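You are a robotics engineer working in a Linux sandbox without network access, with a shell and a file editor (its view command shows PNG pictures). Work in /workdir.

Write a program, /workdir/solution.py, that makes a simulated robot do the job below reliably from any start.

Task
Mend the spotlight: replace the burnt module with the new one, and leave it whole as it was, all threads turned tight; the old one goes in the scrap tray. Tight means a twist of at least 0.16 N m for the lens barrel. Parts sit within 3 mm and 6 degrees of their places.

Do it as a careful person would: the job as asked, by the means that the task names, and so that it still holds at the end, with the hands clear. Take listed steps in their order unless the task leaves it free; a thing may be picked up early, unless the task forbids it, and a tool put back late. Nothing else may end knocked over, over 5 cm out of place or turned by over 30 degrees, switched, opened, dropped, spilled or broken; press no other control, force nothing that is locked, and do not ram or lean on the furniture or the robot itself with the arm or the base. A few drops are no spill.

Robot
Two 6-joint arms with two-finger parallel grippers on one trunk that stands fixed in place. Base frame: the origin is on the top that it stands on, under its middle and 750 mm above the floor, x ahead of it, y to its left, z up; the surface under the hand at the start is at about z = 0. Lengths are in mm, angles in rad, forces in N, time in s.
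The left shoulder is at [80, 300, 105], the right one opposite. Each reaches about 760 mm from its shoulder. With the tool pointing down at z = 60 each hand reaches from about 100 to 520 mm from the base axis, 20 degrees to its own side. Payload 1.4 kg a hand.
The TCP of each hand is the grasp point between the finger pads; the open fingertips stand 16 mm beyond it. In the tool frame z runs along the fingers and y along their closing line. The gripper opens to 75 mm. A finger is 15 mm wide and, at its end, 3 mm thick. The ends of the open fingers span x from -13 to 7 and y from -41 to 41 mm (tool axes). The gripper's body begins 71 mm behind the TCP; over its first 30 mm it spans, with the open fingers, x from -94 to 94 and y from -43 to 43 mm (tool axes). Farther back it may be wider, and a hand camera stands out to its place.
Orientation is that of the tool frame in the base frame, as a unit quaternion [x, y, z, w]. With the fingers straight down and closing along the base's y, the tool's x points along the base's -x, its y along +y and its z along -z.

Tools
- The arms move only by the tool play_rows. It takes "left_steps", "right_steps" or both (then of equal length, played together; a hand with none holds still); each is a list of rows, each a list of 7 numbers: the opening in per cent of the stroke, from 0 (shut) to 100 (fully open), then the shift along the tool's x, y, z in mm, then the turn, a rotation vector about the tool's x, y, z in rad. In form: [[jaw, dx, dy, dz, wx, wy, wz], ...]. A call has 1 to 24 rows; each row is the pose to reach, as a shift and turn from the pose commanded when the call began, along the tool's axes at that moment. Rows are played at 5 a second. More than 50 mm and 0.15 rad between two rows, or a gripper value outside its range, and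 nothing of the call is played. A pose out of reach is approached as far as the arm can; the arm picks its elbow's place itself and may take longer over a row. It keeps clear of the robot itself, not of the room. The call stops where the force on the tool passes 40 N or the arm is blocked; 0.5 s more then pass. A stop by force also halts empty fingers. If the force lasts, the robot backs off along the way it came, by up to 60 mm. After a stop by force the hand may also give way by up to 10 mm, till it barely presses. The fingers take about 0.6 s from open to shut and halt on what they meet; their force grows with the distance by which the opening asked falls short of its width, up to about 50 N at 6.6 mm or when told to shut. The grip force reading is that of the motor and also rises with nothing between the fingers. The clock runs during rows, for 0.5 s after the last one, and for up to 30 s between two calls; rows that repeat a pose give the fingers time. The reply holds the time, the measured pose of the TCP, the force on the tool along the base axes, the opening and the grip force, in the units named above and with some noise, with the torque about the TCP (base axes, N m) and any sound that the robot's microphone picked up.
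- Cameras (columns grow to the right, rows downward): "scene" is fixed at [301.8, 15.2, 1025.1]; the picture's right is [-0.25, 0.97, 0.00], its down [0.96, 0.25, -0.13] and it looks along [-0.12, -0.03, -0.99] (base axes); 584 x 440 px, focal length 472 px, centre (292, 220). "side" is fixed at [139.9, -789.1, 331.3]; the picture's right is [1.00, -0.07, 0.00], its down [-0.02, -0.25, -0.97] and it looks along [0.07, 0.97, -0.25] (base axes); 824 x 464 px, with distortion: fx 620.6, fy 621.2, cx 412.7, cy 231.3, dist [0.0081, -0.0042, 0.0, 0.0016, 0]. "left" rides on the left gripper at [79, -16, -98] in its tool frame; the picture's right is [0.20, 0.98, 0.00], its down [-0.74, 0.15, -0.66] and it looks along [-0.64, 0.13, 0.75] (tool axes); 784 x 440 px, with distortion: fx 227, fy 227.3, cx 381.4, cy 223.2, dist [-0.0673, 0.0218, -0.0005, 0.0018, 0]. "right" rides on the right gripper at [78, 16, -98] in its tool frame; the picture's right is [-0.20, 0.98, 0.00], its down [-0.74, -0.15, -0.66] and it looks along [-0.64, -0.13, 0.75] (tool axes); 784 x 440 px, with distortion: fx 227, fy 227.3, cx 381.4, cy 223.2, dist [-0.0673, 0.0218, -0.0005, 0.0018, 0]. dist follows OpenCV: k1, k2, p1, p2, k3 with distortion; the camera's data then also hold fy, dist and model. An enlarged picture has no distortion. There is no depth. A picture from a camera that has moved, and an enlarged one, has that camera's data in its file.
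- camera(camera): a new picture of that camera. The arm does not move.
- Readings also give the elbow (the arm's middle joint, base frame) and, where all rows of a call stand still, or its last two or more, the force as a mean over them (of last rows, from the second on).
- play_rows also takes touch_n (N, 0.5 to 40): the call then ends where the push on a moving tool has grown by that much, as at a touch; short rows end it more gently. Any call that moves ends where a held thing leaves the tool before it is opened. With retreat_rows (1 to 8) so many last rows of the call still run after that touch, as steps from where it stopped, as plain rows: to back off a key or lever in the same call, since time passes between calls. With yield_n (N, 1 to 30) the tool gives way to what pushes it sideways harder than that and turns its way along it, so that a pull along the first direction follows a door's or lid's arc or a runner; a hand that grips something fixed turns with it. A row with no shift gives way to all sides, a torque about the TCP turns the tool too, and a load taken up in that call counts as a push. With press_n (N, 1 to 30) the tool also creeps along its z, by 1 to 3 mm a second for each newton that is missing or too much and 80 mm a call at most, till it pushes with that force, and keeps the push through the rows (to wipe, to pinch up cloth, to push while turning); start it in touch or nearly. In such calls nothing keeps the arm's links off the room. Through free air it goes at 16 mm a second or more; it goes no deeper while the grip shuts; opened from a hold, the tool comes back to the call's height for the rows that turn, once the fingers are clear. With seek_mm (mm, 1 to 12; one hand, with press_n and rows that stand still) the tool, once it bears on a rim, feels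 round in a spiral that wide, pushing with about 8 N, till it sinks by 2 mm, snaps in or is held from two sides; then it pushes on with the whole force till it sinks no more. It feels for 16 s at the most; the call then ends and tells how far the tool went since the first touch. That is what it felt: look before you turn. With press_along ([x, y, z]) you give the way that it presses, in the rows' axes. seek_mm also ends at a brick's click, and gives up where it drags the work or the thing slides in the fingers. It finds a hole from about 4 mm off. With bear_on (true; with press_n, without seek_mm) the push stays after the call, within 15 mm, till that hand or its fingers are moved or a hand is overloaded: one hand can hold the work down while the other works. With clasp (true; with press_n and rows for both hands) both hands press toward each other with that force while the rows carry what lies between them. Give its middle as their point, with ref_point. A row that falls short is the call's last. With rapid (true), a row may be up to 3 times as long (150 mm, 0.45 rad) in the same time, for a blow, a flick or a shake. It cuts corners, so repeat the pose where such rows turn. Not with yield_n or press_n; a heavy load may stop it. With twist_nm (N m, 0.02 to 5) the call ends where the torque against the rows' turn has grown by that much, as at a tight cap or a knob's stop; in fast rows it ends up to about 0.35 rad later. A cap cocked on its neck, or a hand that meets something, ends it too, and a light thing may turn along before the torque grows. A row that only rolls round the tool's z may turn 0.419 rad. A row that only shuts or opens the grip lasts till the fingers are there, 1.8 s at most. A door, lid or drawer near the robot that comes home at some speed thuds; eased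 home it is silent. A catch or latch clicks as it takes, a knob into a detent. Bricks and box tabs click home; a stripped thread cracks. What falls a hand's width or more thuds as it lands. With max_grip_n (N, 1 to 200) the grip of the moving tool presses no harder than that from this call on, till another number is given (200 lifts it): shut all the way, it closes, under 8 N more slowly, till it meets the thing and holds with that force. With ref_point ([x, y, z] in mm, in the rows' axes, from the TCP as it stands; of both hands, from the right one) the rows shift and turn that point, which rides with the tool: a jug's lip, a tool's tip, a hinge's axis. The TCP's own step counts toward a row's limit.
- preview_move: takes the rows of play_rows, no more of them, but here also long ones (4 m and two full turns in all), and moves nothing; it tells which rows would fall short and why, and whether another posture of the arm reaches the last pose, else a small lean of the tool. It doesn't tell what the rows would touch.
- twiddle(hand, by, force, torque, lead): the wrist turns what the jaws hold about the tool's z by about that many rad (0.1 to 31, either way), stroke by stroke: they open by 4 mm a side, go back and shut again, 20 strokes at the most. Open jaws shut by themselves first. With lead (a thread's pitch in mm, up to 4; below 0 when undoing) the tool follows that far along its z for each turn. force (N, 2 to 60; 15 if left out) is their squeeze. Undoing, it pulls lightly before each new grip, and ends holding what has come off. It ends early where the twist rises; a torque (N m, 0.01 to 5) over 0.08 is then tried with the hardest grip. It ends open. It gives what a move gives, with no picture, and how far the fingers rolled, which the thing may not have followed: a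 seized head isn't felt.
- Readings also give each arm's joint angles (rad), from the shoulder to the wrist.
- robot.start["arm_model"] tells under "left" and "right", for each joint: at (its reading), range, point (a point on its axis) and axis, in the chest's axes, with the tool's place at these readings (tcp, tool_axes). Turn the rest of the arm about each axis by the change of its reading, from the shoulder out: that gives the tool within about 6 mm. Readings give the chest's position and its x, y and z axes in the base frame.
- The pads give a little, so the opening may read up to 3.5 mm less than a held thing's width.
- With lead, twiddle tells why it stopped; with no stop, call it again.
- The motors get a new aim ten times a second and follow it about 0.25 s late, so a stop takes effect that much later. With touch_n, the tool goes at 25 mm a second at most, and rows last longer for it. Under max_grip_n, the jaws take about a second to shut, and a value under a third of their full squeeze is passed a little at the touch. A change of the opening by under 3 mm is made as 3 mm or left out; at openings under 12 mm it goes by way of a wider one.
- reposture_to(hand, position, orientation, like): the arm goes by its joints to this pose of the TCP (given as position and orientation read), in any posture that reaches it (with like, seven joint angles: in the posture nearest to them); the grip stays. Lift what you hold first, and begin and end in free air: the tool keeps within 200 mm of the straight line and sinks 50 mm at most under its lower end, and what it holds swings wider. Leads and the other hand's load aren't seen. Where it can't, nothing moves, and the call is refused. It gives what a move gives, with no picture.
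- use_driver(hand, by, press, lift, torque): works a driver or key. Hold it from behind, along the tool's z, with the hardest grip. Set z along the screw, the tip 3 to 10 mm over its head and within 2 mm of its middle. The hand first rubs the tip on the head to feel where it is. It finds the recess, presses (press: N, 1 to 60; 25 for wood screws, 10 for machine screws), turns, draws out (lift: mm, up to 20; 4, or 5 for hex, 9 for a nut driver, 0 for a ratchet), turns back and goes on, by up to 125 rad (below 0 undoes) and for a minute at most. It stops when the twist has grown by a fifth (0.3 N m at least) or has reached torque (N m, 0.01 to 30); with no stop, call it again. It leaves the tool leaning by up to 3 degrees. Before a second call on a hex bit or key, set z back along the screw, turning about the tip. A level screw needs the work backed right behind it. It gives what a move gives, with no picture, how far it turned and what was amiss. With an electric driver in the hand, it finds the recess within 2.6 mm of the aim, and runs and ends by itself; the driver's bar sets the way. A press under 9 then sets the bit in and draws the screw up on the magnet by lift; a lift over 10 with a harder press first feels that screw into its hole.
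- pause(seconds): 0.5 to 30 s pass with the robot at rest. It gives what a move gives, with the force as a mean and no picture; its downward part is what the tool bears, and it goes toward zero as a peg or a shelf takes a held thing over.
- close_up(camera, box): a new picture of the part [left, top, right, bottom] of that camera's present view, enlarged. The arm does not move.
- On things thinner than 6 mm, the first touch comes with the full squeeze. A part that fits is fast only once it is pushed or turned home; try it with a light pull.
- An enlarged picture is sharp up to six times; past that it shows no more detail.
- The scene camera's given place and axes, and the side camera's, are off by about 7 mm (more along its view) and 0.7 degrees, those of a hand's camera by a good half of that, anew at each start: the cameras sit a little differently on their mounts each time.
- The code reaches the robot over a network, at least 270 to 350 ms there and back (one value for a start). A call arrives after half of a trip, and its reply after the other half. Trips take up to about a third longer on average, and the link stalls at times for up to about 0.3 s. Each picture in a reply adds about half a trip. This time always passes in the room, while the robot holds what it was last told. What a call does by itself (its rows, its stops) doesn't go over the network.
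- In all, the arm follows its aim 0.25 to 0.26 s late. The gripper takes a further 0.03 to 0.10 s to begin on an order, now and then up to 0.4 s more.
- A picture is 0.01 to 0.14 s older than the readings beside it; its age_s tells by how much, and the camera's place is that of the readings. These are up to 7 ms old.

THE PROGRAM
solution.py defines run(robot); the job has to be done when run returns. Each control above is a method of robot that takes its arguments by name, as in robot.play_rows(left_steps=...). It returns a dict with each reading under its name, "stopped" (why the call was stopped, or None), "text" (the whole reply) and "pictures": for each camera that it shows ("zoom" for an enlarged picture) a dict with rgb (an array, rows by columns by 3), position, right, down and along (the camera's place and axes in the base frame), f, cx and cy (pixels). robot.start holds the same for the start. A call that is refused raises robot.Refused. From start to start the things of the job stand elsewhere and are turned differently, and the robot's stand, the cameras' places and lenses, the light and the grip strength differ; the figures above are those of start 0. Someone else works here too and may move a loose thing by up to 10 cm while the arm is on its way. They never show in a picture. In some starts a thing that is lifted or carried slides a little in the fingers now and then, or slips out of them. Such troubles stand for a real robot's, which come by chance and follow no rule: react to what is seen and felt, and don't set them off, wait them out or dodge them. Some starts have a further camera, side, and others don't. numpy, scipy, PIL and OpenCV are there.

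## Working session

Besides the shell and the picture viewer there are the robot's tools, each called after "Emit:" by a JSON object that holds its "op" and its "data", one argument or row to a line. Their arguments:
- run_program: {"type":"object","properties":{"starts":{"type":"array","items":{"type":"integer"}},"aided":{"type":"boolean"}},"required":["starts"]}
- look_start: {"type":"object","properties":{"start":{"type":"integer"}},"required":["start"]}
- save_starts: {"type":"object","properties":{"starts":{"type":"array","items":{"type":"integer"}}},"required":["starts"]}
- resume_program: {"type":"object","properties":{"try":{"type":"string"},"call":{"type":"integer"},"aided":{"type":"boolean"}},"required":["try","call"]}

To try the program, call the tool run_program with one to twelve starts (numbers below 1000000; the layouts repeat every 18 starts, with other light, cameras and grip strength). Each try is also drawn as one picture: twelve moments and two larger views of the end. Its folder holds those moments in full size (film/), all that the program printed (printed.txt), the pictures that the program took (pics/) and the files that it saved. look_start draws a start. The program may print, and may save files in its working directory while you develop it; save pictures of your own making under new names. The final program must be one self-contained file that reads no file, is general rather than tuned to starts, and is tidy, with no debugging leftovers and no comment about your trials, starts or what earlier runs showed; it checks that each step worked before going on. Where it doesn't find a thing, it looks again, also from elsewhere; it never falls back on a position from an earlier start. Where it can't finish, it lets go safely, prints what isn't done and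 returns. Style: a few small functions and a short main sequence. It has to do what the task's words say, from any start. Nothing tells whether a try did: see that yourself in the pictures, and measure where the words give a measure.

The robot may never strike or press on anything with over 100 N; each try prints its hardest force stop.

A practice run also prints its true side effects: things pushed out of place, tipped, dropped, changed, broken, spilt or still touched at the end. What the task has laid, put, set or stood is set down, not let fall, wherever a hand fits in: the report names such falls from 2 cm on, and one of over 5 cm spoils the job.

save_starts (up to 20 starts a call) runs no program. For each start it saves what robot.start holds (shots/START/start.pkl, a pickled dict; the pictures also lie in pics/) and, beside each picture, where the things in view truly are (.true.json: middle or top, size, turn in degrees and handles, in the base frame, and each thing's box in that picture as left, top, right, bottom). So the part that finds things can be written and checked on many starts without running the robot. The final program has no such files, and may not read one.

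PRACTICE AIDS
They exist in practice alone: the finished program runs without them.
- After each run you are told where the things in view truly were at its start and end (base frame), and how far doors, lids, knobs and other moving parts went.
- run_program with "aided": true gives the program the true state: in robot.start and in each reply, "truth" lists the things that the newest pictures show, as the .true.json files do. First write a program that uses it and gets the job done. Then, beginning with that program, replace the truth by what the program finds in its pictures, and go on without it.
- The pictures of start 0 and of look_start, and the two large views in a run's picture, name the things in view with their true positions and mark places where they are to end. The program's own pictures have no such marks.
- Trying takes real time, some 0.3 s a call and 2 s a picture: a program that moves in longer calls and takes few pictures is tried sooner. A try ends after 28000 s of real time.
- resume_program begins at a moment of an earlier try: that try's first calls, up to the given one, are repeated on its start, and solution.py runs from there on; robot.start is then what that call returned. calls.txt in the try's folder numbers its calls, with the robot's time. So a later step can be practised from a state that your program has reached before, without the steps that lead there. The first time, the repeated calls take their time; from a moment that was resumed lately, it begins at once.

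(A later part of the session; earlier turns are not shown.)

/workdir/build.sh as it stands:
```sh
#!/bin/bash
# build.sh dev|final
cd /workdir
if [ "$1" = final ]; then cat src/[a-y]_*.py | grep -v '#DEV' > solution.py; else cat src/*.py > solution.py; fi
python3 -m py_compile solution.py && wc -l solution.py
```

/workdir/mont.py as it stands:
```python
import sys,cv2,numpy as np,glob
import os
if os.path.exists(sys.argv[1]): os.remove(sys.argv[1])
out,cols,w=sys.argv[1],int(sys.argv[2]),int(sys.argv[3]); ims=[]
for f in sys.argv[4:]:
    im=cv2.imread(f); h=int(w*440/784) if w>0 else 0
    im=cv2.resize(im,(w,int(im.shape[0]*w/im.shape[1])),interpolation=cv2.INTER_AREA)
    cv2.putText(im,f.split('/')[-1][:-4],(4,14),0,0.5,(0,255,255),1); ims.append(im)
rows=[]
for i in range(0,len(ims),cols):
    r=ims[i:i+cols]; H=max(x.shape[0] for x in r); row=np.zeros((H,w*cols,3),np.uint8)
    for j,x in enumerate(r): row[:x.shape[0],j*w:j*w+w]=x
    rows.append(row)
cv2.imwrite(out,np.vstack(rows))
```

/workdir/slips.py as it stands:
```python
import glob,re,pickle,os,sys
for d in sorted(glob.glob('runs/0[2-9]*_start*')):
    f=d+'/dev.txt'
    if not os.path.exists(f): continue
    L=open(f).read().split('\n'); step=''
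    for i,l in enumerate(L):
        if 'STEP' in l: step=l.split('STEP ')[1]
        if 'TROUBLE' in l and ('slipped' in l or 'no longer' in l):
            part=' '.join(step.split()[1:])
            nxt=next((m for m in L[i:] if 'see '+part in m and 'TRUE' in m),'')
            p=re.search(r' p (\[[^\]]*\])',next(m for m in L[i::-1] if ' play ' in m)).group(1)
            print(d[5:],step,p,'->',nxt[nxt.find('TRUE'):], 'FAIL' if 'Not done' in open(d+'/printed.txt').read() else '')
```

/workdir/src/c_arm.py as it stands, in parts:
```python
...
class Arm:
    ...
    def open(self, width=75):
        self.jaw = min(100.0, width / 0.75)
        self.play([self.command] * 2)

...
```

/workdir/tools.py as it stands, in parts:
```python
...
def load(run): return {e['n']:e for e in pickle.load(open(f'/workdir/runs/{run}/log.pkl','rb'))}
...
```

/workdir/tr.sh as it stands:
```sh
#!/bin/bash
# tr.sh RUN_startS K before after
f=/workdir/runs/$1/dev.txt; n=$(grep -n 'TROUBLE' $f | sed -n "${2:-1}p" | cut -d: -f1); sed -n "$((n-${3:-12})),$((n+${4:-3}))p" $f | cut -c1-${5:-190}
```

```bash
cd /workdir; python3 slips.py | grep ^036; cat > body.py <<'E'
import sys,pickle
L=pickle.load(open(f'/workdir/runs/{sys.argv[1]}/log.pkl','rb')); last=None
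for e in L:
    t=e['truth'].get('spotlight body')
    if t and (t['centre'][:2],t['yaw'])!=last: last=(t['centre'][:2],t['yaw']); print(e['n'],last)
E
python3 body.py 036_start143; grep -E "STEP|TROUBLE" runs/036_start143/dev.txt
```

```text
036_start143 take_off lens barrel [282.4  98.5 187.2] -> TRUE [286.0, 85.0] yaw -18.0 tilt 0 z 68.0 
036_start143 take_off lens barrel [327.5 107.4 118.5] -> TRUE [286.0, 88.0] yaw -34.0 tilt 0 z 68.0 
036_start143 screw_on lens barrel [183.2 -19.6 185.4] -> TRUE [188.0, -34.0] yaw -14.0 tilt 0 z 0.0 
-1 ([286.0, 85.0], -40.0)
-31 ([286.0, 88.0], -37.0)
108 ([285.0, 88.0], -37.0)
[0 0s] STEP take_off lens barrel
[19 172s] TROUBLE the part slipped from the left hand
[27 231s] TROUBLE the part slipped from the left hand
[39 296s] STEP take_off reflector cup
[47 340s] STEP scrap burnt module
[57 387s] STEP put_on new module
[69 452s] STEP put_on reflector cup
[80 519s] STEP screw_on lens barrel
[84 552s] TROUBLE the part slipped from the left hand
[113 806s] STEP scrap burnt module
```

```bash
cd /workdir; ./tr.sh 036_start143 1 8 3 | cut -c1-200; echo; ./tr.sh 036_start143 2 16 6 | cut -c1-200; echo; ./tr.sh 036_start143 3 6 1 | cut -c1-200
```

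```text
[17 161s]    play l 2 {'max_grip_n': 25} p [289.5 100.  105.1] lag [-0.9 -1.3  0.4] [-0.1  0.6 -0.1] F [-0.5, -0.3, -0.1] Mz -0.05 open 53.5
[17 165s]    play l 18  p [285.1  95.1 105.7] lag [0.9 0.5 0.2] [ 0.9 -0.1  0.6] F [-0.6, 0.9, 0.3] Mz 0.0 open 53.2
[18 165s] fix 0.94 [0.2 0.7 0.3] [ 0. -0.  0.]
[18 165s] see lens barrel 0.87 [0.3 0.  0.8] [-0.9  0.4  0. ] at [ 0.5  0.1 68.5] [-0.8  0.4  0.2] TRUE [287.0, 86.0] yaw -25.0 tilt 1 z 68.0
[18 167s]    play l 2  p [283.3  98.2 112.5] lag [ 2.8 -2.   2.7] [ 0.4 -0.7  0.3] F [-1.2, 1.9, -1.8] Mz -0.02 open 53.2
[19 167s] fix 0.94 [-0.7 -0.3 -0. ] [ 0.1 -0.   0. ]
[19 167s] see lens barrel 0.70 [-2.3  2.9  6.3] [ 1.  -1.6  0.6] at [-1.8  3.  74.8] [ 0.3 -1.2  0.7] TRUE [284.0, 88.0] yaw -24.0 tilt 1 z 74.0
[19 172s]    play l 10  p [282.4  98.5 187.2] lag [ 0.6 -0.4  1.3] [0.4 0.1 0.1] F [-0.2, 0.1, -0.3] Mz 0.03 open 49.3 stopped in row 10 (left hand): the held thing left the tool; the comman
[19 172s] TROUBLE the part slipped from the left hand
[19 175s]    play l 2  p [282.4  98.5 187.2] lag [0. 0. 0.] [0. 0. 0.] F [-0.1, 0.6, -0.5] Mz -0.03 open 17.8
[19 180s]    play l 24  p [284.7 429.6 151.6] lag [1.1 0.8 0.7] [-0.4  0.1  0. ] F [-0.9, -0.7, -1.6] Mz 0.0 open 17.8
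[19 182s]    play l 6  p [257.7 467.2 159.6] lag [1.2 0.4 0.2] [-0.6  0.1  0.1] F [-0.7, -0.9, -0.6] Mz 0.0 open 17.8

[23 206s] fix 0.94 [-0.2  1.3  0.1] [-0.   0.7  0.1]
[23 208s]    play l 2  p [284.3  97.6 154.6] lag [ 1.2 -0.8  0.3] [ 0.3 -0.1  0.1] F [1.0, 0.2, -0.3] Mz 0.0 open 74.9
[23 213s]    play l 21  p [288.   99.  155.3] lag [ 0.6 -0.5  0.2] [-0.2  0.3 -0.1] F [-0.4, -0.5, -0.7] Mz 0.01 open 74.9
[24 213s] fix 0.98 [-1.1 -1.7 -0.3] [-0.3 -0.7  0. ]
[25 213s] fix 0.97 [ 0.1 -0.1 -0.1] [-0.  -0.1 -0. ]
[25 213s] see lens barrel 0.96 [ 0.  -0.7  5.3] [-0.4  0.  -0.4] at [ 0.  -0.7 67.3] [-0.4  0.  -0.4] TRUE [286.0, 85.0] yaw -18.0 tilt 0 z 68.0
[25 216s]    play l 3  p [288.4  98.3 152.8] lag [ 0.4 -0.7 -3.7] [-0.2  0.8 -0.6] F [-0.1, -0.8, 0.4] Mz 0.01 open 74.9
[26 216s] fix 0.98 [-0.1 -0.2  0.1] [ 0.1  0.  -0.2]
[26 216s] see lens barrel 0.96 [0.1 0.1 0.1] [ 0. -0. -0.] at [ 0.1 -0.6 67.4] [-0.4 -0.  -0.4] TRUE [286.0, 85.0] yaw -18.0 tilt 0 z 68.0
[26 220s]    play l 12  p [289.4  98.7 109.3] lag [-0.9 -1.1 -3.7] [-0.1  1.  -0.4] F [0.1, -0.8, 0.7] Mz 0.01 open 74.9
[27 220s] fix 0.97 [ 0.6 -0.   0.2] [ 0.1  0.  -0. ]
[27 220s] see lens barrel 0.99 [-0.   0.1  0.5] [ 0.1 -0.   1.1] at [ 0.  -0.5 67.9] [-0.3 -0.1  0.8] TRUE [286.0, 85.0] yaw -18.0 tilt 0 z 68.0
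[27 222s]    play l 4  p [288.4  97.9 105.6] lag [-1.  -0.7 -3.4] [-0.1  0.6  0.3] F [1.0, 0.0, 0.4] Mz -0.03 open 74.9
[27 223s]    play l 2  p [288.5  98.  105.6] lag [-0.6 -0.5 -1.7] [-0.1  0.3  0.1] F [0.3, 0.1, -0.1] Mz 0.0 open 74.9
[27 225s]    play l 2 {'max_grip_n': 25} p [287.7  98.1 105.2] lag [ 0.2 -0.6 -1.3] [-0.1  0.1  0.2] F [-0.1, -1.1, 1.4] Mz 0.03 open 53.2
[27 231s]    play l 18  p [327.5 107.4 118.5] lag [-41.9 -11.8 -12.8] [-2.2 10.4 -3.4] F [-0.4, 0.4, -0.4] Mz 0.0 open 0.0 stopped in row 18 (left hand): the held thing left the tool; the co
[27 231s] TROUBLE the part slipped from the left hand
[27 234s]    play l 2  p [324.2 107.8 117.7] lag [ 3.3 -0.4  0.9] [-0.  -0.9  0.1] F [-0.7, 0.1, -0.2] Mz 0.05 open 16.1
[27 240s]    play l 24  p [281.2 430.8 148.9] lag [2.7 2.4 3.6] [-0.2 -1.5  0.3] F [-1.1, -0.3, -0.2] Mz 0.04 open 16.1
[27 242s]    play l 6  p [256.2 466.8 156.2] lag [2.7 0.8 3.8] [ 0.  -1.7  0.4] F [-0.4, -0.3, -1.1] Mz 0.03 open 16.1
[27 242s] find body 0.841365 [286. 100.]
[27 242s] find tray 57.968994 [305.27 298.09   0.  ]
[27 242s] find new module 1.9269993 [438. -14.   0.] [190.66 185.08 156.51] next 0.3555394

[83 544s]    play l 5  p [184.6 -33.2  39.6] lag [-4.2  0.9 -5.7] [ 0.5  0.6 -0.5] F [-0.2, 0.7, 1.4] Mz -0.01 open 74.9
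[83 545s]    play l 2  p [185.4 -33.7  39.5] lag [-2.9  1.  -2.7] [ 0.4  0.5 -0.4] F [0.1, -0.3, 0.0] Mz 0.0 open 74.9
[83 547s]    play l 2 {'max_grip_n': 25} p [185.7 -33.6  38.7] lag [-3.2  0.9 -1.9] [ 0.3  0.3 -0.3] F [-0.8, -0.6, 2.6] Mz -0.01 open 53.2
[83 548s]    play l 4  p [186.2 -30.8  54.5] lag [-0.4 -2.6 10.7] [-1.5 -0.6 -0.2] F [-0.4, -0.2, -1.2] Mz -0.02 open 53.2
[84 548s] see lens barrel 0.85 [1.7 0.3 0.3] [0.1 0.  0. ]  TRUE [184.0, -39.0] yaw -9.0 tilt 2 z 14.0
[84 552s]    play l 14  p [183.2 -19.6 185.4] lag [107.1 118.2 -29.5] [-0.8 -0.6 27.3] F [0.2, 0.7, 0.1] Mz 0.02 open 8.8 stopped in row 5 (left hand): the held thing left the tool; the comm
[84 552s] TROUBLE the part slipped from the left hand
[84 555s]    play l 2  p [183.  -19.6 185.5] lag [ 0.2  0.  -0.1] [0. 0. 0.] F [-0.3, -0.4, 0.6] Mz 0.02 open 16.1
```

```bash
cd /workdir; for s in 142 143 145 149 146; do echo == $s; n=$(grep -n "STEP scrap" runs/036_start$s/dev.txt | tail -1 | cut -d: -f1); sed -n "$((n-14)),$((n-1))p" runs/036_start$s/dev.txt | grep -v " fix " | sed -E 's/ p \[[^]]*\]//; s/stopped in row/stop/' | cut -c1-170 | tail -9; done
```

```text
== 142
[101 712s]    play l 15  lag [-2.3  1.5 -1.4] [1.5 1.5 0.2] F [0.6, 0.8, -0.5] Mz -0.01 open 75.0
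[101 714s]    play l 2 {'max_grip_n': 25} lag [-2.3  2.4 -1.2] [1.4 1.4 0.2] F [-0.3, 0.3, -0.8] Mz -0.05 open 53.1
[101 720s]    play l 24 {'twist_nm': 0.3} lag [-2.3  4.7 -2.3] [ 1.3  1.1 -0.7] F [-0.2, 0.6, 0.9] Mz 0.06 open 53.1
[101 728s]    play l 24 {'twist_nm': 0.3} lag [ 0.1  6.5 -3.4] [ 2.2  0.9 -2.5] F [-0.9, -1.0, 1.1] Mz 0.29 open 53.1
[101 730s]    play l 7 {'twist_nm': 0.3} lag [ 1.2  7.2 -3.9] [ 1.5  0.5 -8.7] F [0.2, 0.0, 0.7] Mz -0.05 open 53.1 stop 5 (left hand): the torque grew by the amount aske
[102 730s] see lens barrel 0.83 [-0.1 -0.1 -0.5] [-0.   0.1 -0.9] at [ 0.1 -0.4 61.9] [ -0.2  -0.1 -71. ] TRUE [359.0, 42.0] yaw -92.0 tilt 0 z 62.0
[102 732s]    play l 2  lag [-0.2 -0.2  0. ] [-0.1 -0.1 -1. ] F [-1.0, -0.1, -0.1] Mz 0.2 open 53.1
[102 733s]    play l 2  lag [-0.2 -0.2  0. ] [-0.1 -0.1 -2. ] F [-1.3, -0.7, -0.7] Mz 0.36 open 53.1
[102 735s]    play l 2  lag [-0.5 -0.9 -0.1] [-0.2  0.2 -0.7] F [-1.5, -0.1, -0.1] Mz -0.05 open 75.0
== 143
[112 782s]    play l 17  lag [ 0.8 -1.5  1.1] [0.6 0.6 0.3] F [-0.8, 0.3, -0.7] Mz -0.01 open 74.9
[112 785s]    play l 2 {'max_grip_n': 25} lag [0.4 1.3 0.8] [0.7 0.7 0.2] F [0.0, 0.4, -0.6] Mz 0.01 open 53.2
[112 790s]    play l 24 {'twist_nm': 0.3} lag [-0.6  1.4 -0.3] [-0.1  0.4 -0.7] F [0.7, -0.7, -0.4] Mz 0.09 open 53.2
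[112 796s]    play l 24 {'twist_nm': 0.3} lag [ 0.4  2.6 -0.8] [ 0.9  0.8 -1.6] F [0.6, 1.1, 0.0] Mz 0.12 open 53.2
[112 801s]    play l 18 {'twist_nm': 0.3} lag [ 1.4  3.2 -1.4] [  1.3   0.  -11.8] F [0.3, -0.7, 1.5] Mz -0.03 open 53.2 stop 14 (left hand): the torque grew by the amoun
[113 801s] see lens barrel 0.85 [ 0.1  0.  -0.6] [ 0.1 -0.   0. ] at [ 0.1 -0.4 62. ] [  -0.    -0.2 -129.6] TRUE [285.0, 88.0] yaw -4.0 tilt 0 z 62.0
[113 803s]    play l 2  lag [-0.4 -0.7  0.1] [-0.  0. -1.] F [-0.6, -0.2, 0.2] Mz 0.22 open 53.2
[113 804s]    play l 2  lag [-0.2 -0.4  0.1] [-0.  0. -2.] F [-0.7, -0.4, -0.8] Mz 0.4 open 53.2
[113 806s]    play l 2  lag [-1.1 -0.7 -0.2] [-0.1  0.6 -0.2] F [-1.0, 0.2, -0.5] Mz 0.02 open 74.9
== 145
[97 636s]    play r 17  lag [0.3 0.2 2.2] [-0.4  0.4 -0. ] F [-0.8, -0.5, -0.5] Mz 0.0 open 75.1
[97 639s]    play r 2 {'max_grip_n': 25} lag [-0.5 -0.8  1.4] [-0.6  0.4 -0.1] F [-1.0, -1.4, 0.2] Mz -0.05 open 53.1
[97 644s]    play r 24 {'twist_nm': 0.3} lag [-1.2 -1.4  0.4] [-0.1 -0.  -1. ] F [-0.1, -0.3, 0.8] Mz 0.05 open 53.1
[97 650s]    play r 24 {'twist_nm': 0.3} lag [-1.8 -0.8 -0.3] [-0.8  0.8 -1.4] F [1.1, -0.2, 0.1] Mz 0.15 open 53.1
[97 656s]    play r 17 {'twist_nm': 0.3} lag [-2.2  0.4 -1.3] [ -0.4   1.1 -11.2] F [-0.9, -1.7, 0.5] Mz -0.08 open 53.1 stop 13 (right hand): the torque grew by the amou
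[98 656s] see lens barrel 0.90 [-0.   0.1 -0.5] [-0.   0.1 -0. ] at [ 0.4  0.1 62. ] [  0.   -0.1 -21. ] TRUE [155.0, -66.0] yaw -75.0 tilt 0 z 62.0
[98 657s]    play r 2  lag [ 0.1 -0.1  0. ] [ 0.   0.  -1.1] F [0.4, -1.3, -0.2] Mz 0.19 open 53.1
[98 658s]    play r 2  lag [ 0.2 -0.1  0. ] [ 0.1 -0.  -2. ] F [0.3, -1.2, 0.2] Mz 0.38 open 53.1
[98 660s]    play r 2  lag [ 0.2 -0.9  0.1] [-0.4 -0.1 -0.8] F [0.3, 0.3, 0.4] Mz 0.03 open 75.1
== 149
[109 744s]    play l 2  lag [-0.2  2.8 -1. ] [ 0.7  0.9 -0.7] F [0.3, 1.0, -0.4] Mz 0.04 open 75.0
[109 747s]    play l 11  lag [0.2 1.3 0.5] [ 0.7 -0.1  0.1] F [0.2, 0.8, -0.3] Mz 0.01 open 75.0
[109 750s]    play l 2 {'max_grip_n': 25} lag [-0.   1.6  0.7] [ 0.7 -0.2 -0.4] F [-1.1, 1.3, 0.2] Mz 0.03 open 53.6
[109 753s]    play l 24 {'twist_nm': 0.3} lag [ 1.3  2.5 -0.7] [ -1.7   0.8 -32.9] F [-0.8, 0.7, -0.7] Mz -0.02 open 53.6 stop 8 (left hand): the torque grew by the amoun
[110 753s] see lens barrel 0.89 [ 0.4  0.2 -0.1] [ 0.3 -0.2  0. ] at [ 0.3 -0.2 61.9] [  0.   -0.2 -75.9] TRUE [157.0, 0.0] yaw -119.0 tilt 0 z 62.0
[110 755s]    play l 2  lag [ 0.2  0.  -0.1] [ 0.1 -0.  -0.9] F [0.1, -0.1, 0.6] Mz 0.12 open 53.6
[110 756s]    play l 2  lag [ 0.3 -0.1 -0.1] [-0.1 -0.1 -2.1] F [-1.3, -1.0, 1.1] Mz 0.35 open 53.6
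[110 757s]    play l 2  lag [0.5 0.  0. ] [ 0.  -0.1 -3.1] F [-1.4, 0.1, 0.2] Mz 0.56 open 53.6
[110 758s]    play l 2  lag [-0.4 -0.9 -0.1] [-0.4  0.3 -0.5] F [-0.4, 0.0, -0.1] Mz 0.01 open 74.6
== 146
[93 683s]    play r 15  lag [-0.3 -3.  -1.7] [-0.9  1.   0.1] F [-0.8, -0.3, -0.3] Mz 0.03 open 75.0
[93 686s]    play r 2 {'max_grip_n': 25} lag [-2.8 -3.1 -1.7] [-0.8  1.3 -0.2] F [-1.5, 0.1, -0.1] Mz 0.01 open 53.0
[93 691s]    play r 24 {'twist_nm': 0.3} lag [-4.  -2.8 -2.7] [-0.6  1.  -0.8] F [-0.5, 0.3, 2.9] Mz 0.01 open 53.0
[93 699s]    play r 24 {'twist_nm': 0.3} lag [-5.  -0.  -3.3] [-0.2  2.  -2.3] F [-0.9, -0.8, 0.1] Mz 0.27 open 53.0
[93 702s]    play r 7 {'twist_nm': 0.3} lag [-5.2  0.9 -3.9] [ 0.4  2.  -4.8] F [-1.1, -0.3, 0.0] Mz -0.02 open 53.0 stop 7 (right hand): the torque grew by the amount as
[94 702s] see lens barrel 0.91 [ 0.  -0.1 -0.5] [-0.1  0.  -0. ] at [ 0.3 -0.1 62.1] [   0.1   -0.3 -129.4] TRUE [363.0, -54.0] yaw -103.0 tilt 0 z 62.0
[94 703s]    play r 2  lag [ 0.2 -0.3  0.1] [ 0.  -0.  -1.1] F [-1.1, -1.5, -0.6] Mz 0.25 open 53.0
[94 705s]    play r 2  lag [ 0.4 -0.4  0.1] [ 0.   0.  -1.9] F [0.6, -1.7, -0.4] Mz 0.37 open 53.0
[94 706s]    play r 2  lag [ 0.3 -1.8  0.3] [-0.7 -0.  -0.6] F [0.0, -0.4, -0.7] Mz 0.02 open 75.0
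```

```bash
cd /workdir; cat runs/03[1-6]_*/dev.txt | grep -oE "(sound|heard|microphone)[^;]*" | sed -E 's/[0-9.]+/N/g' | sort | uniq -c | sort -rn | head; grep -lE "crack" runs/0[23]*/dev.txt | wc -l; ./build.sh final; awk 'length>104{print FILENAME": "FNR": "length}' solution.py; python3 -m pyflakes solution.py 2>&1 | head; ./build.sh dev
```

```text
      1 heard: thud stopped in row N (right hand): the held thing left the tool
0
1264 solution.py
solution.py: 366: 106
solution.py: 643: 105
solution.py: 872: 105
solution.py: 899: 109
python3.13: No module named pyflakes
1340 solution.py
```

Emit:
{"op": "run_program", "data": {
  "starts": [152,153,154,155,156,157,158,159,160,161,162,163],
  "aided": true
}}

```text
start 152: the program ran to its end; ended at 978 s after 342 calls; force stops 0; side effects: none; picture: runs/037_start152/film.png
truly, at the start (base frame, mm): spotlight body middle [295.0, -54.0, 41.0], turned -84.0 degrees; new module middle [283.0, -182.0, 9.0], turned 130.0 degrees; reflector cup middle [295.0, -54.0, 96.0], turned -84.0 degrees; lens barrel middle [295.0, -54.0, 91.0], turned -84.0 degrees; burnt module middle [295.0, -54.0, 83.0], turned -84.0 degrees; scrap top [305.0, 190.0, 4.0], turned -87.0 degrees; scrap tray middle [305.0, 190.0, 14.0], turned -87.0 degrees; leaflet middle [543.0, -75.0, 133.0], turned -91.0 degrees; blue tote middle [675.0, -500.0, 50.0], turned -91.0 degrees
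truly, at the end (base frame, mm): spotlight body middle [295.0, -54.0, 41.0], turned -84.0 degrees; new module middle [296.0, -54.0, 83.0], turned 95.0 degrees; reflector cup middle [288.0, -57.0, 100.0], turned -91.0 degrees; lens barrel middle [170.0, 71.0, 29.0], turned -97.0 degrees; burnt module middle [301.0, 191.0, 13.0], turned -55.0 degrees; scrap top [305.0, 190.0, 4.0], turned -87.0 degrees; scrap tray middle [305.0, 190.0, 14.0], turned -87.0 degrees; blue tote middle [675.0, -500.0, 50.0], turned -91.0 degrees
Setback: the part slipped from the right hand
Setback: the reflector cup is not to be found
Setback: the reflector cup is not to be found
Setback: the reflector cup is not to be found
Setback: no hand can get at the reflector cup
Setback: the reflector cup is not in sight
Setback: the reflector cup is not in sight
Setback: the reflector cup is not in sight
Not done: put_on reflector cup, screw_on lens barrel, scrap burnt module

start 153: the program ran to its end; ended at 631 s after 297 calls; force stops 0; side effects: none; picture: runs/037_start153/film.png
truly, at the start (base frame, mm): spotlight body middle [181.0, -90.0, 41.0], turned -67.0 degrees; new module middle [369.0, -83.0, 9.0], turned 133.0 degrees; reflector cup middle [181.0, -90.0, 96.0], turned -67.0 degrees; lens barrel middle [181.0, -90.0, 91.0], turned -67.0 degrees; burnt module middle [181.0, -90.0, 83.0], turned -67.0 degrees; scrap top [305.0, 190.0, 4.0], turned -87.0 degrees; scrap tray middle [305.0, 190.0, 14.0], turned -87.0 degrees; leaflet middle [607.0, 60.0, 133.0], turned -107.0 degrees; blue tote middle [675.0, -500.0, 50.0], turned -91.0 degrees
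truly, at the end (base frame, mm): spotlight body middle [181.0, -90.0, 41.0], turned -67.0 degrees; new module middle [182.0, -89.0, 83.0], turned 113.0 degrees; reflector cup middle [182.0, -89.0, 96.0], turned -67.0 degrees; lens barrel middle [181.0, -90.0, 91.0], turned -107.0 degrees; burnt module middle [313.0, 199.0, 13.0], turned -49.0 degrees; scrap top [305.0, 190.0, 4.0], turned -87.0 degrees; scrap tray middle [305.0, 190.0, 14.0], turned -87.0 degrees; blue tote middle [675.0, -500.0, 50.0], turned -91.0 degrees

start 154: the program ran to its end; ended at 681 s after 326 calls; force stops 0; side effects: none; picture: runs/037_start154/film.png
truly, at the start (base frame, mm): spotlight body middle [339.0, -89.0, 41.0], turned -59.0 degrees; new module middle [405.0, -239.0, 9.0], turned -118.0 degrees; reflector cup middle [339.0, -89.0, 96.0], turned -59.0 degrees; lens barrel middle [339.0, -89.0, 91.0], turned -59.0 degrees; burnt module middle [339.0, -89.0, 83.0], turned -59.0 degrees; scrap top [305.0, 190.0, 4.0], turned -87.0 degrees; scrap tray middle [305.0, 190.0, 14.0], turned -87.0 degrees; leaflet middle [594.0, -67.0, 133.0], turned -99.0 degrees; blue tote middle [675.0, -500.0, 50.0], turned -91.0 degrees
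truly, at the end (base frame, mm): spotlight body middle [339.0, -89.0, 41.0], turned -59.0 degrees; new module middle [339.0, -89.0, 83.0], turned 121.0 degrees; reflector cup middle [339.0, -89.0, 96.0], turned -69.0 degrees; lens barrel middle [339.0, -89.0, 91.0], turned -108.0 degrees; burnt module middle [309.0, 191.0, 13.0], turned -28.0 degrees; scrap top [305.0, 190.0, 4.0], turned -87.0 degrees; scrap tray middle [305.0, 190.0, 14.0], turned -87.0 degrees; blue tote middle [675.0, -500.0, 50.0], turned -91.0 degrees

start 155: the program ran to its end; ended at 674 s after 331 calls; force stops 0; side effects: none; picture: runs/037_start155/film.png
truly, at the start (base frame, mm): spotlight body middle [214.0, 9.0, 41.0], turned -105.0 degrees; new module middle [383.0, -103.0, 9.0], turned -104.0 degrees; reflector cup middle [214.0, 9.0, 96.0], turned -105.0 degrees; lens barrel middle [214.0, 9.0, 91.0], turned -105.0 degrees; burnt module middle [214.0, 9.0, 83.0], turned -105.0 degrees; scrap top [305.0, 190.0, 4.0], turned -87.0 degrees; scrap tray middle [305.0, 190.0, 14.0], turned -87.0 degrees; leaflet middle [602.0, 56.0, 133.0], turned -99.0 degrees; blue tote middle [675.0, -500.0, 50.0], turned -91.0 degrees
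truly, at the end (base frame, mm): spotlight body middle [214.0, 9.0, 41.0], turned -105.0 degrees; new module middle [214.0, 9.0, 83.0], turned -105.0 degrees; reflector cup middle [214.0, 10.0, 96.0], turned -135.0 degrees; lens barrel middle [214.0, 9.0, 91.0], turned -140.0 degrees; burnt module middle [305.0, 192.0, 13.0], turned -67.0 degrees; scrap top [305.0, 190.0, 4.0], turned -87.0 degrees; scrap tray middle [305.0, 190.0, 14.0], turned -87.0 degrees; blue tote middle [675.0, -500.0, 50.0], turned -91.0 degrees

start 156: the program ran to its end; ended at 748 s after 368 calls; force stops 0; side effects: none; picture: runs/037_start156/film.png
truly, at the start (base frame, mm): spotlight body middle [294.0, 62.0, 41.0], turned -14.0 degrees; new module middle [216.0, -159.0, 9.0], turned 75.0 degrees; reflector cup middle [294.0, 62.0, 96.0], turned -14.0 degrees; lens barrel middle [294.0, 62.0, 91.0], turned -14.0 degrees; burnt module middle [294.0, 62.0, 83.0], turned -14.0 degrees; scrap top [255.0, 290.0, 4.0], turned -87.0 degrees; scrap tray middle [255.0, 290.0, 14.0], turned -87.0 degrees; blue tote middle [625.0, -400.0, 50.0], turned -91.0 degrees; leaflet middle [626.0, -7.0, 133.0], turned -83.0 degrees
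truly, at the end (base frame, mm): spotlight body middle [294.0, 62.0, 41.0], turned -14.0 degrees; new module middle [294.0, 62.0, 83.0], turned 166.0 degrees; reflector cup middle [294.0, 62.0, 96.0], turned -49.0 degrees; lens barrel middle [294.0, 62.0, 91.0], turned -57.0 degrees; burnt module middle [278.0, 317.0, 13.0], turned -150.0 degrees; scrap top [255.0, 290.0, 4.0], turned -87.0 degrees; scrap tray middle [255.0, 290.0, 14.0], turned -87.0 degrees; blue tote middle [625.0, -400.0, 50.0], turned -91.0 degrees
Setback: the part slipped from the left hand
Setback: the part slipped from the right hand

start 157: the program ran to its end; ended at 680 s after 333 calls; force stops 0; side effects: none; picture: runs/037_start157/film.png
truly, at the start (base frame, mm): spotlight body middle [303.0, -106.0, 41.0], turned -71.0 degrees; new module middle [451.0, -112.0, 9.0], turned -143.0 degrees; reflector cup middle [303.0, -106.0, 96.0], turned -71.0 degrees; lens barrel middle [303.0, -106.0, 91.0], turned -71.0 degrees; burnt module middle [303.0, -106.0, 83.0], turned -71.0 degrees; scrap top [305.0, 90.0, 4.0], turned -87.0 degrees; scrap tray middle [305.0, 90.0, 14.0], turned -87.0 degrees; leaflet middle [640.0, -152.0, 133.0], turned -94.0 degrees; blue tote middle [675.0, -600.0, 50.0], turned -91.0 degrees
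truly, at the end (base frame, mm): spotlight body middle [303.0, -106.0, 41.0], turned -71.0 degrees; new module middle [303.0, -106.0, 83.0], turned 109.0 degrees; reflector cup middle [303.0, -106.0, 96.0], turned -71.0 degrees; lens barrel middle [303.0, -106.0, 91.0], turned -111.0 degrees; burnt module middle [309.0, 85.0, 13.0], turned -51.0 degrees; scrap top [305.0, 90.0, 4.0], turned -87.0 degrees; scrap tray middle [305.0, 90.0, 14.0], turned -87.0 degrees

start 158: the program ran to its end; ended at 716 s after 367 calls; force stops 0; side effects: none; picture: runs/037_start158/film.png
truly, at the start (base frame, mm): spotlight body middle [209.0, 45.0, 41.0], turned -85.0 degrees; new module middle [230.0, -195.0, 9.0], turned 159.0 degrees; reflector cup middle [209.0, 45.0, 96.0], turned -85.0 degrees; lens barrel middle [209.0, 45.0, 91.0], turned -85.0 degrees; burnt module middle [209.0, 45.0, 83.0], turned -85.0 degrees; scrap top [305.0, 290.0, 4.0], turned -87.0 degrees; scrap tray middle [305.0, 290.0, 14.0], turned -87.0 degrees; blue tote middle [675.0, -400.0, 50.0], turned -91.0 degrees; leaflet middle [641.0, 98.0, 133.0], turned -101.0 degrees
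truly, at the end (base frame, mm): spotlight body middle [209.0, 45.0, 41.0], turned -85.0 degrees; new module middle [209.0, 45.0, 83.0], turned -85.0 degrees; reflector cup middle [209.0, 45.0, 96.0], turned -85.0 degrees; lens barrel middle [209.0, 45.0, 91.0], turned -125.0 degrees; burnt module middle [307.0, 293.0, 13.0], turned -29.0 degrees; scrap top [305.0, 290.0, 4.0], turned -87.0 degrees; scrap tray middle [305.0, 290.0, 14.0], turned -87.0 degrees; blue tote middle [675.0, -400.0, 50.0], turned -91.0 degrees

start 159: the program ran to its end; ended at 623 s after 298 calls; force stops 0; side effects: none; picture: runs/037_start159/film.png
truly, at the start (base frame, mm): spotlight body middle [384.0, -144.0, 41.0], turned -164.0 degrees; new module middle [241.0, -182.0, 9.0], turned 99.0 degrees; reflector cup middle [384.0, -144.0, 96.0], turned -164.0 degrees; lens barrel middle [384.0, -144.0, 91.0], turned -164.0 degrees; burnt module middle [384.0, -144.0, 83.0], turned -164.0 degrees; scrap top [305.0, 140.0, 4.0], turned -87.0 degrees; scrap tray middle [305.0, 140.0, 14.0], turned -87.0 degrees; leaflet middle [651.0, -120.0, 133.0], turned -79.0 degrees; blue tote middle [675.0, -550.0, 50.0], turned -91.0 degrees
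truly, at the end (base frame, mm): spotlight body middle [384.0, -144.0, 41.0], turned -164.0 degrees; new module middle [384.0, -144.0, 83.0], turned 16.0 degrees; reflector cup middle [384.0, -144.0, 96.0], turned -164.0 degrees; lens barrel middle [384.0, -144.0, 91.0], turned 149.0 degrees; burnt module middle [309.0, 151.0, 13.0], turned -129.0 degrees; scrap top [305.0, 140.0, 4.0], turned -87.0 degrees; scrap tray middle [305.0, 140.0, 14.0], turned -87.0 degrees; blue tote middle [675.0, -550.0, 50.0], turned -91.0 degrees

start 160: the program ran to its end; ended at 781 s after 388 calls; force stops 0; side effects: none; picture: runs/037_start160/film.png
truly, at the start (base frame, mm): spotlight body middle [359.0, 42.0, 41.0], turned -136.0 degrees; new module middle [250.0, -205.0, 9.0], turned -159.0 degrees; reflector cup middle [359.0, 42.0, 96.0], turned -136.0 degrees; lens barrel middle [359.0, 42.0, 91.0], turned -136.0 degrees; burnt module middle [359.0, 42.0, 83.0], turned -136.0 degrees; scrap top [305.0, 290.0, 4.0], turned -87.0 degrees; scrap tray middle [305.0, 290.0, 14.0], turned -87.0 degrees; blue tote middle [675.0, -400.0, 50.0], turned -91.0 degrees; leaflet middle [669.0, 31.0, 133.0], turned -100.0 degrees
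truly, at the end (base frame, mm): spotlight body middle [359.0, 42.0, 41.0], turned -136.0 degrees; new module middle [359.0, 42.0, 83.0], turned -136.0 degrees; reflector cup middle [359.0, 43.0, 96.0], turned -167.0 degrees; lens barrel middle [359.0, 42.0, 91.0], turned 180.0 degrees; burnt module middle [306.0, 289.0, 13.0], turned -67.0 degrees; scrap top [305.0, 290.0, 4.0], turned -87.0 degrees; scrap tray middle [305.0, 290.0, 14.0], turned -87.0 degrees; blue tote middle [675.0, -400.0, 50.0], turned -91.0 degrees
Setback: the part slipped from the right hand

start 161: the program ran to its end; ended at 659 s after 334 calls; force stops 0; side effects: none; picture: runs/037_start161/film.png
truly, at the start (base frame, mm): spotlight body middle [286.0, 85.0, 41.0], turned -40.0 degrees; new module middle [441.0, -25.0, 9.0], turned -92.0 degrees; reflector cup middle [286.0, 85.0, 96.0], turned -40.0 degrees; lens barrel middle [286.0, 85.0, 91.0], turned -40.0 degrees; burnt module middle [286.0, 85.0, 83.0], turned -40.0 degrees; scrap top [305.0, 290.0, 4.0], turned -87.0 degrees; scrap tray middle [305.0, 290.0, 14.0], turned -87.0 degrees; blue tote middle [675.0, -400.0, 50.0], turned -91.0 degrees; leaflet middle [667.0, 32.0, 133.0], turned -90.0 degrees
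truly, at the end (base frame, mm): spotlight body middle [286.0, 85.0, 41.0], turned -40.0 degrees; new module middle [286.0, 85.0, 83.0], turned -40.0 degrees; reflector cup middle [286.0, 85.0, 96.0], turned -36.0 degrees; lens barrel middle [286.0, 85.0, 91.0], turned -83.0 degrees; burnt module middle [306.0, 289.0, 13.0], turned 16.0 degrees; scrap top [305.0, 290.0, 4.0], turned -87.0 degrees; scrap tray middle [305.0, 290.0, 14.0], turned -87.0 degrees; blue tote middle [675.0, -400.0, 50.0], turned -91.0 degrees

start 162: the program ran to its end; ended at 738 s after 351 calls; force stops 0; side effects: none; picture: runs/037_start162/film.png
truly, at the start (base frame, mm): spotlight body middle [235.0, 17.0, 41.0], turned -67.0 degrees; new module middle [192.0, -181.0, 9.0], turned -35.0 degrees; reflector cup middle [235.0, 17.0, 96.0], turned -67.0 degrees; lens barrel middle [235.0, 17.0, 91.0], turned -67.0 degrees; burnt module middle [235.0, 17.0, 83.0], turned -67.0 degrees; scrap top [255.0, 290.0, 4.0], turned -87.0 degrees; scrap tray middle [255.0, 290.0, 14.0], turned -87.0 degrees; blue tote middle [625.0, -400.0, 50.0], turned -91.0 degrees; leaflet middle [570.0, 91.0, 133.0], turned -76.0 degrees
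truly, at the end (base frame, mm): spotlight body middle [235.0, 17.0, 41.0], turned -67.0 degrees; new module middle [235.0, 17.0, 83.0], turned -67.0 degrees; reflector cup middle [235.0, 17.0, 96.0], turned -69.0 degrees; lens barrel middle [235.0, 17.0, 91.0], turned -91.0 degrees; burnt module middle [257.0, 295.0, 13.0], turned 50.0 degrees; scrap top [255.0, 290.0, 4.0], turned -87.0 degrees; scrap tray middle [255.0, 290.0, 14.0], turned -87.0 degrees; blue tote middle [625.0, -400.0, 50.0], turned -91.0 degrees
Setback: the new module is not where it should be

start 163: the program ran to its end; ended at 708 s after 321 calls; force stops 0; side effects: none; picture: runs/037_start163/film.png
truly, at the start (base frame, mm): spotlight body middle [155.0, -66.0, 41.0], turned -50.0 degrees; new module middle [218.0, -205.0, 9.0], turned -7.0 degrees; reflector cup middle [155.0, -66.0, 96.0], turned -50.0 degrees; lens barrel middle [155.0, -66.0, 91.0], turned -50.0 degrees; burnt module middle [155.0, -66.0, 83.0], turned -50.0 degrees; scrap top [205.0, 140.0, 4.0], turned -87.0 degrees; scrap tray middle [205.0, 140.0, 14.0], turned -87.0 degrees; leaflet middle [430.0, -43.0, 133.0], turned -77.0 degrees; blue tote middle [575.0, -550.0, 50.0], turned -91.0 degrees
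truly, at the end (base frame, mm): spotlight body middle [155.0, -66.0, 41.0], turned -50.0 degrees; new module middle [155.0, -66.0, 83.0], turned 130.0 degrees; reflector cup middle [155.0, -66.0, 96.0], turned -51.0 degrees; lens barrel middle [155.0, -66.0, 91.0], turned -103.0 degrees; burnt module middle [205.0, 134.0, 13.0], turned -46.0 degrees; scrap top [205.0, 140.0, 4.0], turned -87.0 degrees; blue tote middle [575.0, -550.0, 50.0], turned -91.0 degrees; scrap tray middle [205.0, 140.0, 14.0], turned -87.0 degrees
```

```bash
cd /workdir; python3 slips.py | grep ^037; ./tr.sh 037_start152 1 4 400 | grep -E "TROUBLE|see |newcomer|find refl|plan" | cut -c1-180 | head -42
```

```text
037_start152 put_on reflector cup [296.7 -74.4 138.6] -> TRUE [288.0, -57.0] yaw -91.0 tilt 16 z 82.0 FAIL
037_start156 scrap burnt module [287.4 276.5 119.3] ->  
037_start156 put_on new module [ 216.4 -143.   117. ] -> TRUE [212.0, -147.0] yaw 75.0 tilt 0 z 0.0 
037_start160 put_on new module [ 221.1 -141.7  120.2] -> TRUE [245.0, -175.0] yaw -151.0 tilt 0 z 0.0 
[70 433s] see reflector cup 0.88 [-2.9 -2.8 -0.8] [-7.7  7.8 -0. ] at [-3.9 -3.6 96.1] [-10.7   3.9 -50. ] TRUE [293.0, -56.0] yaw -89.0 tilt 12 z 91.0
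[70 435s] TROUBLE the part slipped from the right hand
[70 446s] find reflector cup 0.40501577 [ 86. 212.   0.] [82.07 84.97 83.9 ] next 0.40129966
[72 454s] see reflector cup 0.62 [-4.8 -2.4  3.3] [-0.6 -7.   0.8] at [-4.8 -2.4 88.3] [-0.6 -7.   0.8] TRUE [288.0, -57.0] yaw -91.0 tilt 16 z 82.0
[72 454s] newcomer 2.0 [300.   8.   0.]
[73 462s] see reflector cup 0.34 [ 33.2  -1.9 -43.3] [19.  -3.6 32.6]  TRUE [288.0, -57.0] yaw -91.0 tilt 16 z 82.0
[74 483s] see reflector cup 0.42 [  8.3 -40.2 -26.6] [ 51.3 -96.3 -79.9]  TRUE [288.0, -57.0] yaw -91.0 tilt 16 z 82.0
[75 505s] see reflector cup 0.51 [ 29.2  -7.2 -22.4] [22.1  6.  39.7]  TRUE [288.0, -57.0] yaw -91.0 tilt 16 z 82.0
[76 532s] see reflector cup 0.40 [ 7.2 27.7 20.1] [  8.7  15.3 133.2]  TRUE [288.0, -57.0] yaw -91.0 tilt 16 z 82.0
[77 563s] find reflector cup 0.79899675 [180. 130.   0.] [57.07 60.96 61.69] next 0.58312047
[78 573s] find reflector cup 0.8538994 [176.   4.   0.] [60.49 64.96 65.37] next 0.52686596
[78 573s] TROUBLE the reflector cup is not to be found
[78 576s] find reflector cup 0.3991314 [310. -84.   0.] [85.18 82.26 67.92] next 0.39288402
[80 585s] see reflector cup 0.62 [-6.3 -3.   3.6] [-0.4 -4.5  0.6] at [-6.3 -3.  88.6] [-0.4 -4.5  0.6] TRUE [288.0, -57.0] yaw -91.0 tilt 16 z 82.0
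[80 585s] newcomer 2.0 [302.   8.   0.]
[81 593s] see reflector cup 0.34 [16.  28.1 11.6] [ 14.8  17.  123.8]  TRUE [288.0, -57.0] yaw -91.0 tilt 16 z 82.0
[82 620s] see reflector cup 0.42 [ 39.1 -20.5   5. ] [ 32.2 -22.5 -52.9]  TRUE [288.0, -57.0] yaw -91.0 tilt 16 z 82.0
[83 643s] see reflector cup 0.60 [30.8 27.6  7.6] [ 96.6 -15.2 -11.7]  TRUE [288.0, -57.0] yaw -91.0 tilt 16 z 82.0
[84 667s] see reflector cup 0.41 [-3.6 18.9 31.6] [ 11.6  18.1 132.9]  TRUE [288.0, -57.0] yaw -91.0 tilt 16 z 82.0
[85 692s] find reflector cup 0.8032591 [170. 130.   0.] [59.62 63.53 64.15] next 0.5290961
[86 702s] find reflector cup 0.8847991 [178.   4.   0.] [63.22 67.51 67.96] next 0.49926034
[86 702s] TROUBLE the reflector cup is not to be found
[86 706s] find reflector cup 0.4105767 [  50. -226.    0.] [77.5  80.78 79.79] next 0.40215212
[88 714s] see reflector cup 0.65 [-4.4 -3.2 -6. ] [-3.4 -4.3  0.5] at [-4.4 -3.2 79. ] [-3.4 -4.3  0.5] TRUE [288.0, -57.0] yaw -91.0 tilt 16 z 82.0
[88 714s] newcomer 4.0 [288.   8.   0.]
[89 722s] see reflector cup 0.38 [21.7 36.8 12.6] [46. -1. -9.]  TRUE [288.0, -57.0] yaw -91.0 tilt 16 z 82.0
[90 743s] see reflector cup 0.47 [ 23.9 -27.1 -13.3] [  28.1 -120.6 -121.5]  TRUE [288.0, -57.0] yaw -91.0 tilt 16 z 82.0
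[91 763s] see reflector cup 0.56 [-13.2   2.9 -12.6] [ 89.2 -12.9 -30.8]  TRUE [288.0, -57.0] yaw -91.0 tilt 16 z 82.0
[92 783s] see reflector cup 0.40 [-3.8 19.1 32.9] [  8.2  14.8 133.4]  TRUE [288.0, -57.0] yaw -91.0 tilt 16 z 82.0
[93 807s] find reflector cup 0.8112898 [170. 128.   0.] [57.16 60.87 61.39] next 0.5652725
[94 817s] find reflector cup 0.8854111 [174.   2.   0.] [60.38 64.79 65.13] next 0.5120775
[94 817s] TROUBLE the reflector cup is not to be found
[94 820s] find reflector cup 0.40906924 [  50. -226.    0.] [77.56 80.91 79.84] next 0.3957814
[96 829s] see reflector cup 0.63 [-3.5 -2.8 -8.2] [-4.5 -3.6  0.2] at [-3.5 -2.8 76.8] [-4.5 -3.6  0.2] TRUE [288.0, -57.0] yaw -91.0 tilt 16 z 82.0
[96 829s] newcomer 2.0 [382. -74.   0.]
[97 836s] see reflector cup 0.39 [19.5 36.1 13.3] [ 46.1  -4.5 -10.1]  TRUE [288.0, -57.0] yaw -91.0 tilt 16 z 82.0
[98 857s] see reflector cup 0.45 [  2.3 -40.5 -20. ] [ 52.  -96.8 -79.5]  TRUE [288.0, -57.0] yaw -91.0 tilt 16 z 82.0
[99 877s] see reflector cup 0.65 [57.4 19.2 -5.8] [ 95.8 -17.3  -8.6]  TRUE [288.0, -57.0] yaw -91.0 tilt 16 z 82.0
[99 877s] TROUBLE no hand can get at the reflector cup
[99 903s] find reflector cup 0.3997445 [310. -84.   0.] [85.13 82.17 67.75] next 0.39943635
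[100 914s] find reflector cup 0.75213474 [146. 120.   0.] [73.78 78.48 78.61] next 0.626451
[101 924s] find reflector cup 0.7505961 [168.   2.   0.] [60.34 64.51 64.95] next 0.52803105
```

```bash
cd /workdir; ./tr.sh 037_start152 1 22 0 | cut -c1-200; python3 mont.py v/a.png 3 530 runs/037_start152/p0{68,69,70,72,88,99}.jpg; grep -E " 44[0-9]\." runs/037_start152/calls.txt
```

```text
[63 411s]    play r 6  p [ 360.7 -288.3   22.6] lag [ 0.4 -0.6 -1.9] [-0.8  0.5  0.1] F [0.0, -0.2, 0.1] Mz 0.01 open 62.2
[64 411s] see reflector cup 0.99 [ 0.3  0.4 -0.2] [ 0. -0. -0.]  TRUE [354.0, -278.0] yaw -126.0 tilt 0 z 0.0
[64 413s]    play r 4  p [ 360.2 -288.    19.5] lag [ 0.7 -1.4 -2.2] [-0.3  0.6  0. ] F [-0.7, -0.4, 0.4] Mz 0.01 open 62.2
[64 415s]    play r 2  p [ 360.2 -287.8   19.5] lag [ 0.3 -0.9 -1.1] [-0.1  0.3  0. ] F [1.4, 0.4, 0.3] Mz 0.02 open 62.2
[64 418s]    play r 2 {'max_grip_n': 8} p [ 360.2 -288.2   19.4] lag [ 0.3 -0.5 -1. ] [-0.3  0.3  0.5] F [-0.1, -0.7, 0.8] Mz 0.01 open 39.4
[64 420s]    play r 4  p [ 355.7 -287.6   38.4] lag [ 4.6 -0.5  5.6] [ 0.1 -0.7  0.4] F [-1.4, -0.4, -1.2] Mz -0.01 open 37.9
[65 420s] see reflector cup 0.40 [-0.6  1.3  6.5] [ 0.2 -1.1  0.8]  TRUE [350.0, -277.0] yaw -134.0 tilt 2 z 0.0
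[66 420s] see reflector cup 0.95 [ -0.2   0.6 -17.6] [-0.   1.5  0.7]  TRUE [350.0, -277.0] yaw -134.0 tilt 2 z 0.0
[67 420s] see reflector cup 0.94 [ 0.  -0.  -0.1] [-0.   0.2 -0. ]  TRUE [350.0, -277.0] yaw -134.0 tilt 2 z 0.0
[67 420s] upturned 0.19526304
[67 426s]    play r 15  p [300.9 -70.4 142.5] lag [2.3 1.6 0.3] [-0.3 -0.1  0.9] F [-0.6, -0.7, -0.4] Mz 0.0 open 37.9
[68 426s] fix 0.91 [-0.4  0.   0.5] [-0.   0.1 -0.1]
[69 426s] fix 0.94 [-0.   0.  -0.2] [ 0.1 -0.1 -0.1]
[69 426s] see reflector cup 0.88 [-4.3 -4.2 -0.6] [-10.8  10.9  -0.1] at [ -7.1  -5.6 102.3] [-14.7   5.5 -51.2] TRUE [290.0, -58.0] yaw -90.0 tilt 16 z 95.0
[69 426s]    miss [ 7.1  5.6 -5.3] [ 10.6 -10.8   1.2]
[69 430s]    play r 6  p [301.6 -70.8 137.8] lag [ 0.6  0.  -0.5] [ 0.2 -0.8  0.7] F [1.3, 0.2, 0.8] Mz -0.04 open 37.9
[69 432s]    play r 3  p [301.4 -71.9 135.2] lag [-0.4  0.1  1.2] [ 0.3 -0.7  0.8] F [1.5, 0.1, 1.3] Mz 0.0 open 37.9
[69 433s]    play r 2  p [300.3 -72.6 135.7] lag [-0.3  0.5  1.6] [ 0.3 -0.6  0.8] F [0.4, 0.6, 0.1] Mz 0.03 open 37.9
[70 433s] fix 0.97 [-1.3 -0.4  0.7] [-0.   0.1  0.2]
[70 433s] see reflector cup 0.88 [-2.9 -2.8 -0.8] [-7.7  7.8 -0. ] at [-3.9 -3.6 96.1] [-10.7   3.9 -50. ] TRUE [293.0, -56.0] yaw -89.0 tilt 12 z 91.0
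[70 433s]    miss [3.9 3.6 0.9] [ 7.8 -7.8 -0.1]
[70 435s]    play r 3  p [296.7 -74.4 138.6] lag [ 0.3 -0.  -0.9] [-0.3 -0.7  0.6] F [-0.6, -0.3, 0.2] Mz 0.0 open 30.7 stopped in row 3 (right hand): the held thing left the tool; the comma
[70 435s] TROUBLE the part slipped from the right hand
221 444.3 s play_rows
222 445.6 s play_rows
223 446.0 s close_up
224 448.9 s play_rows
```

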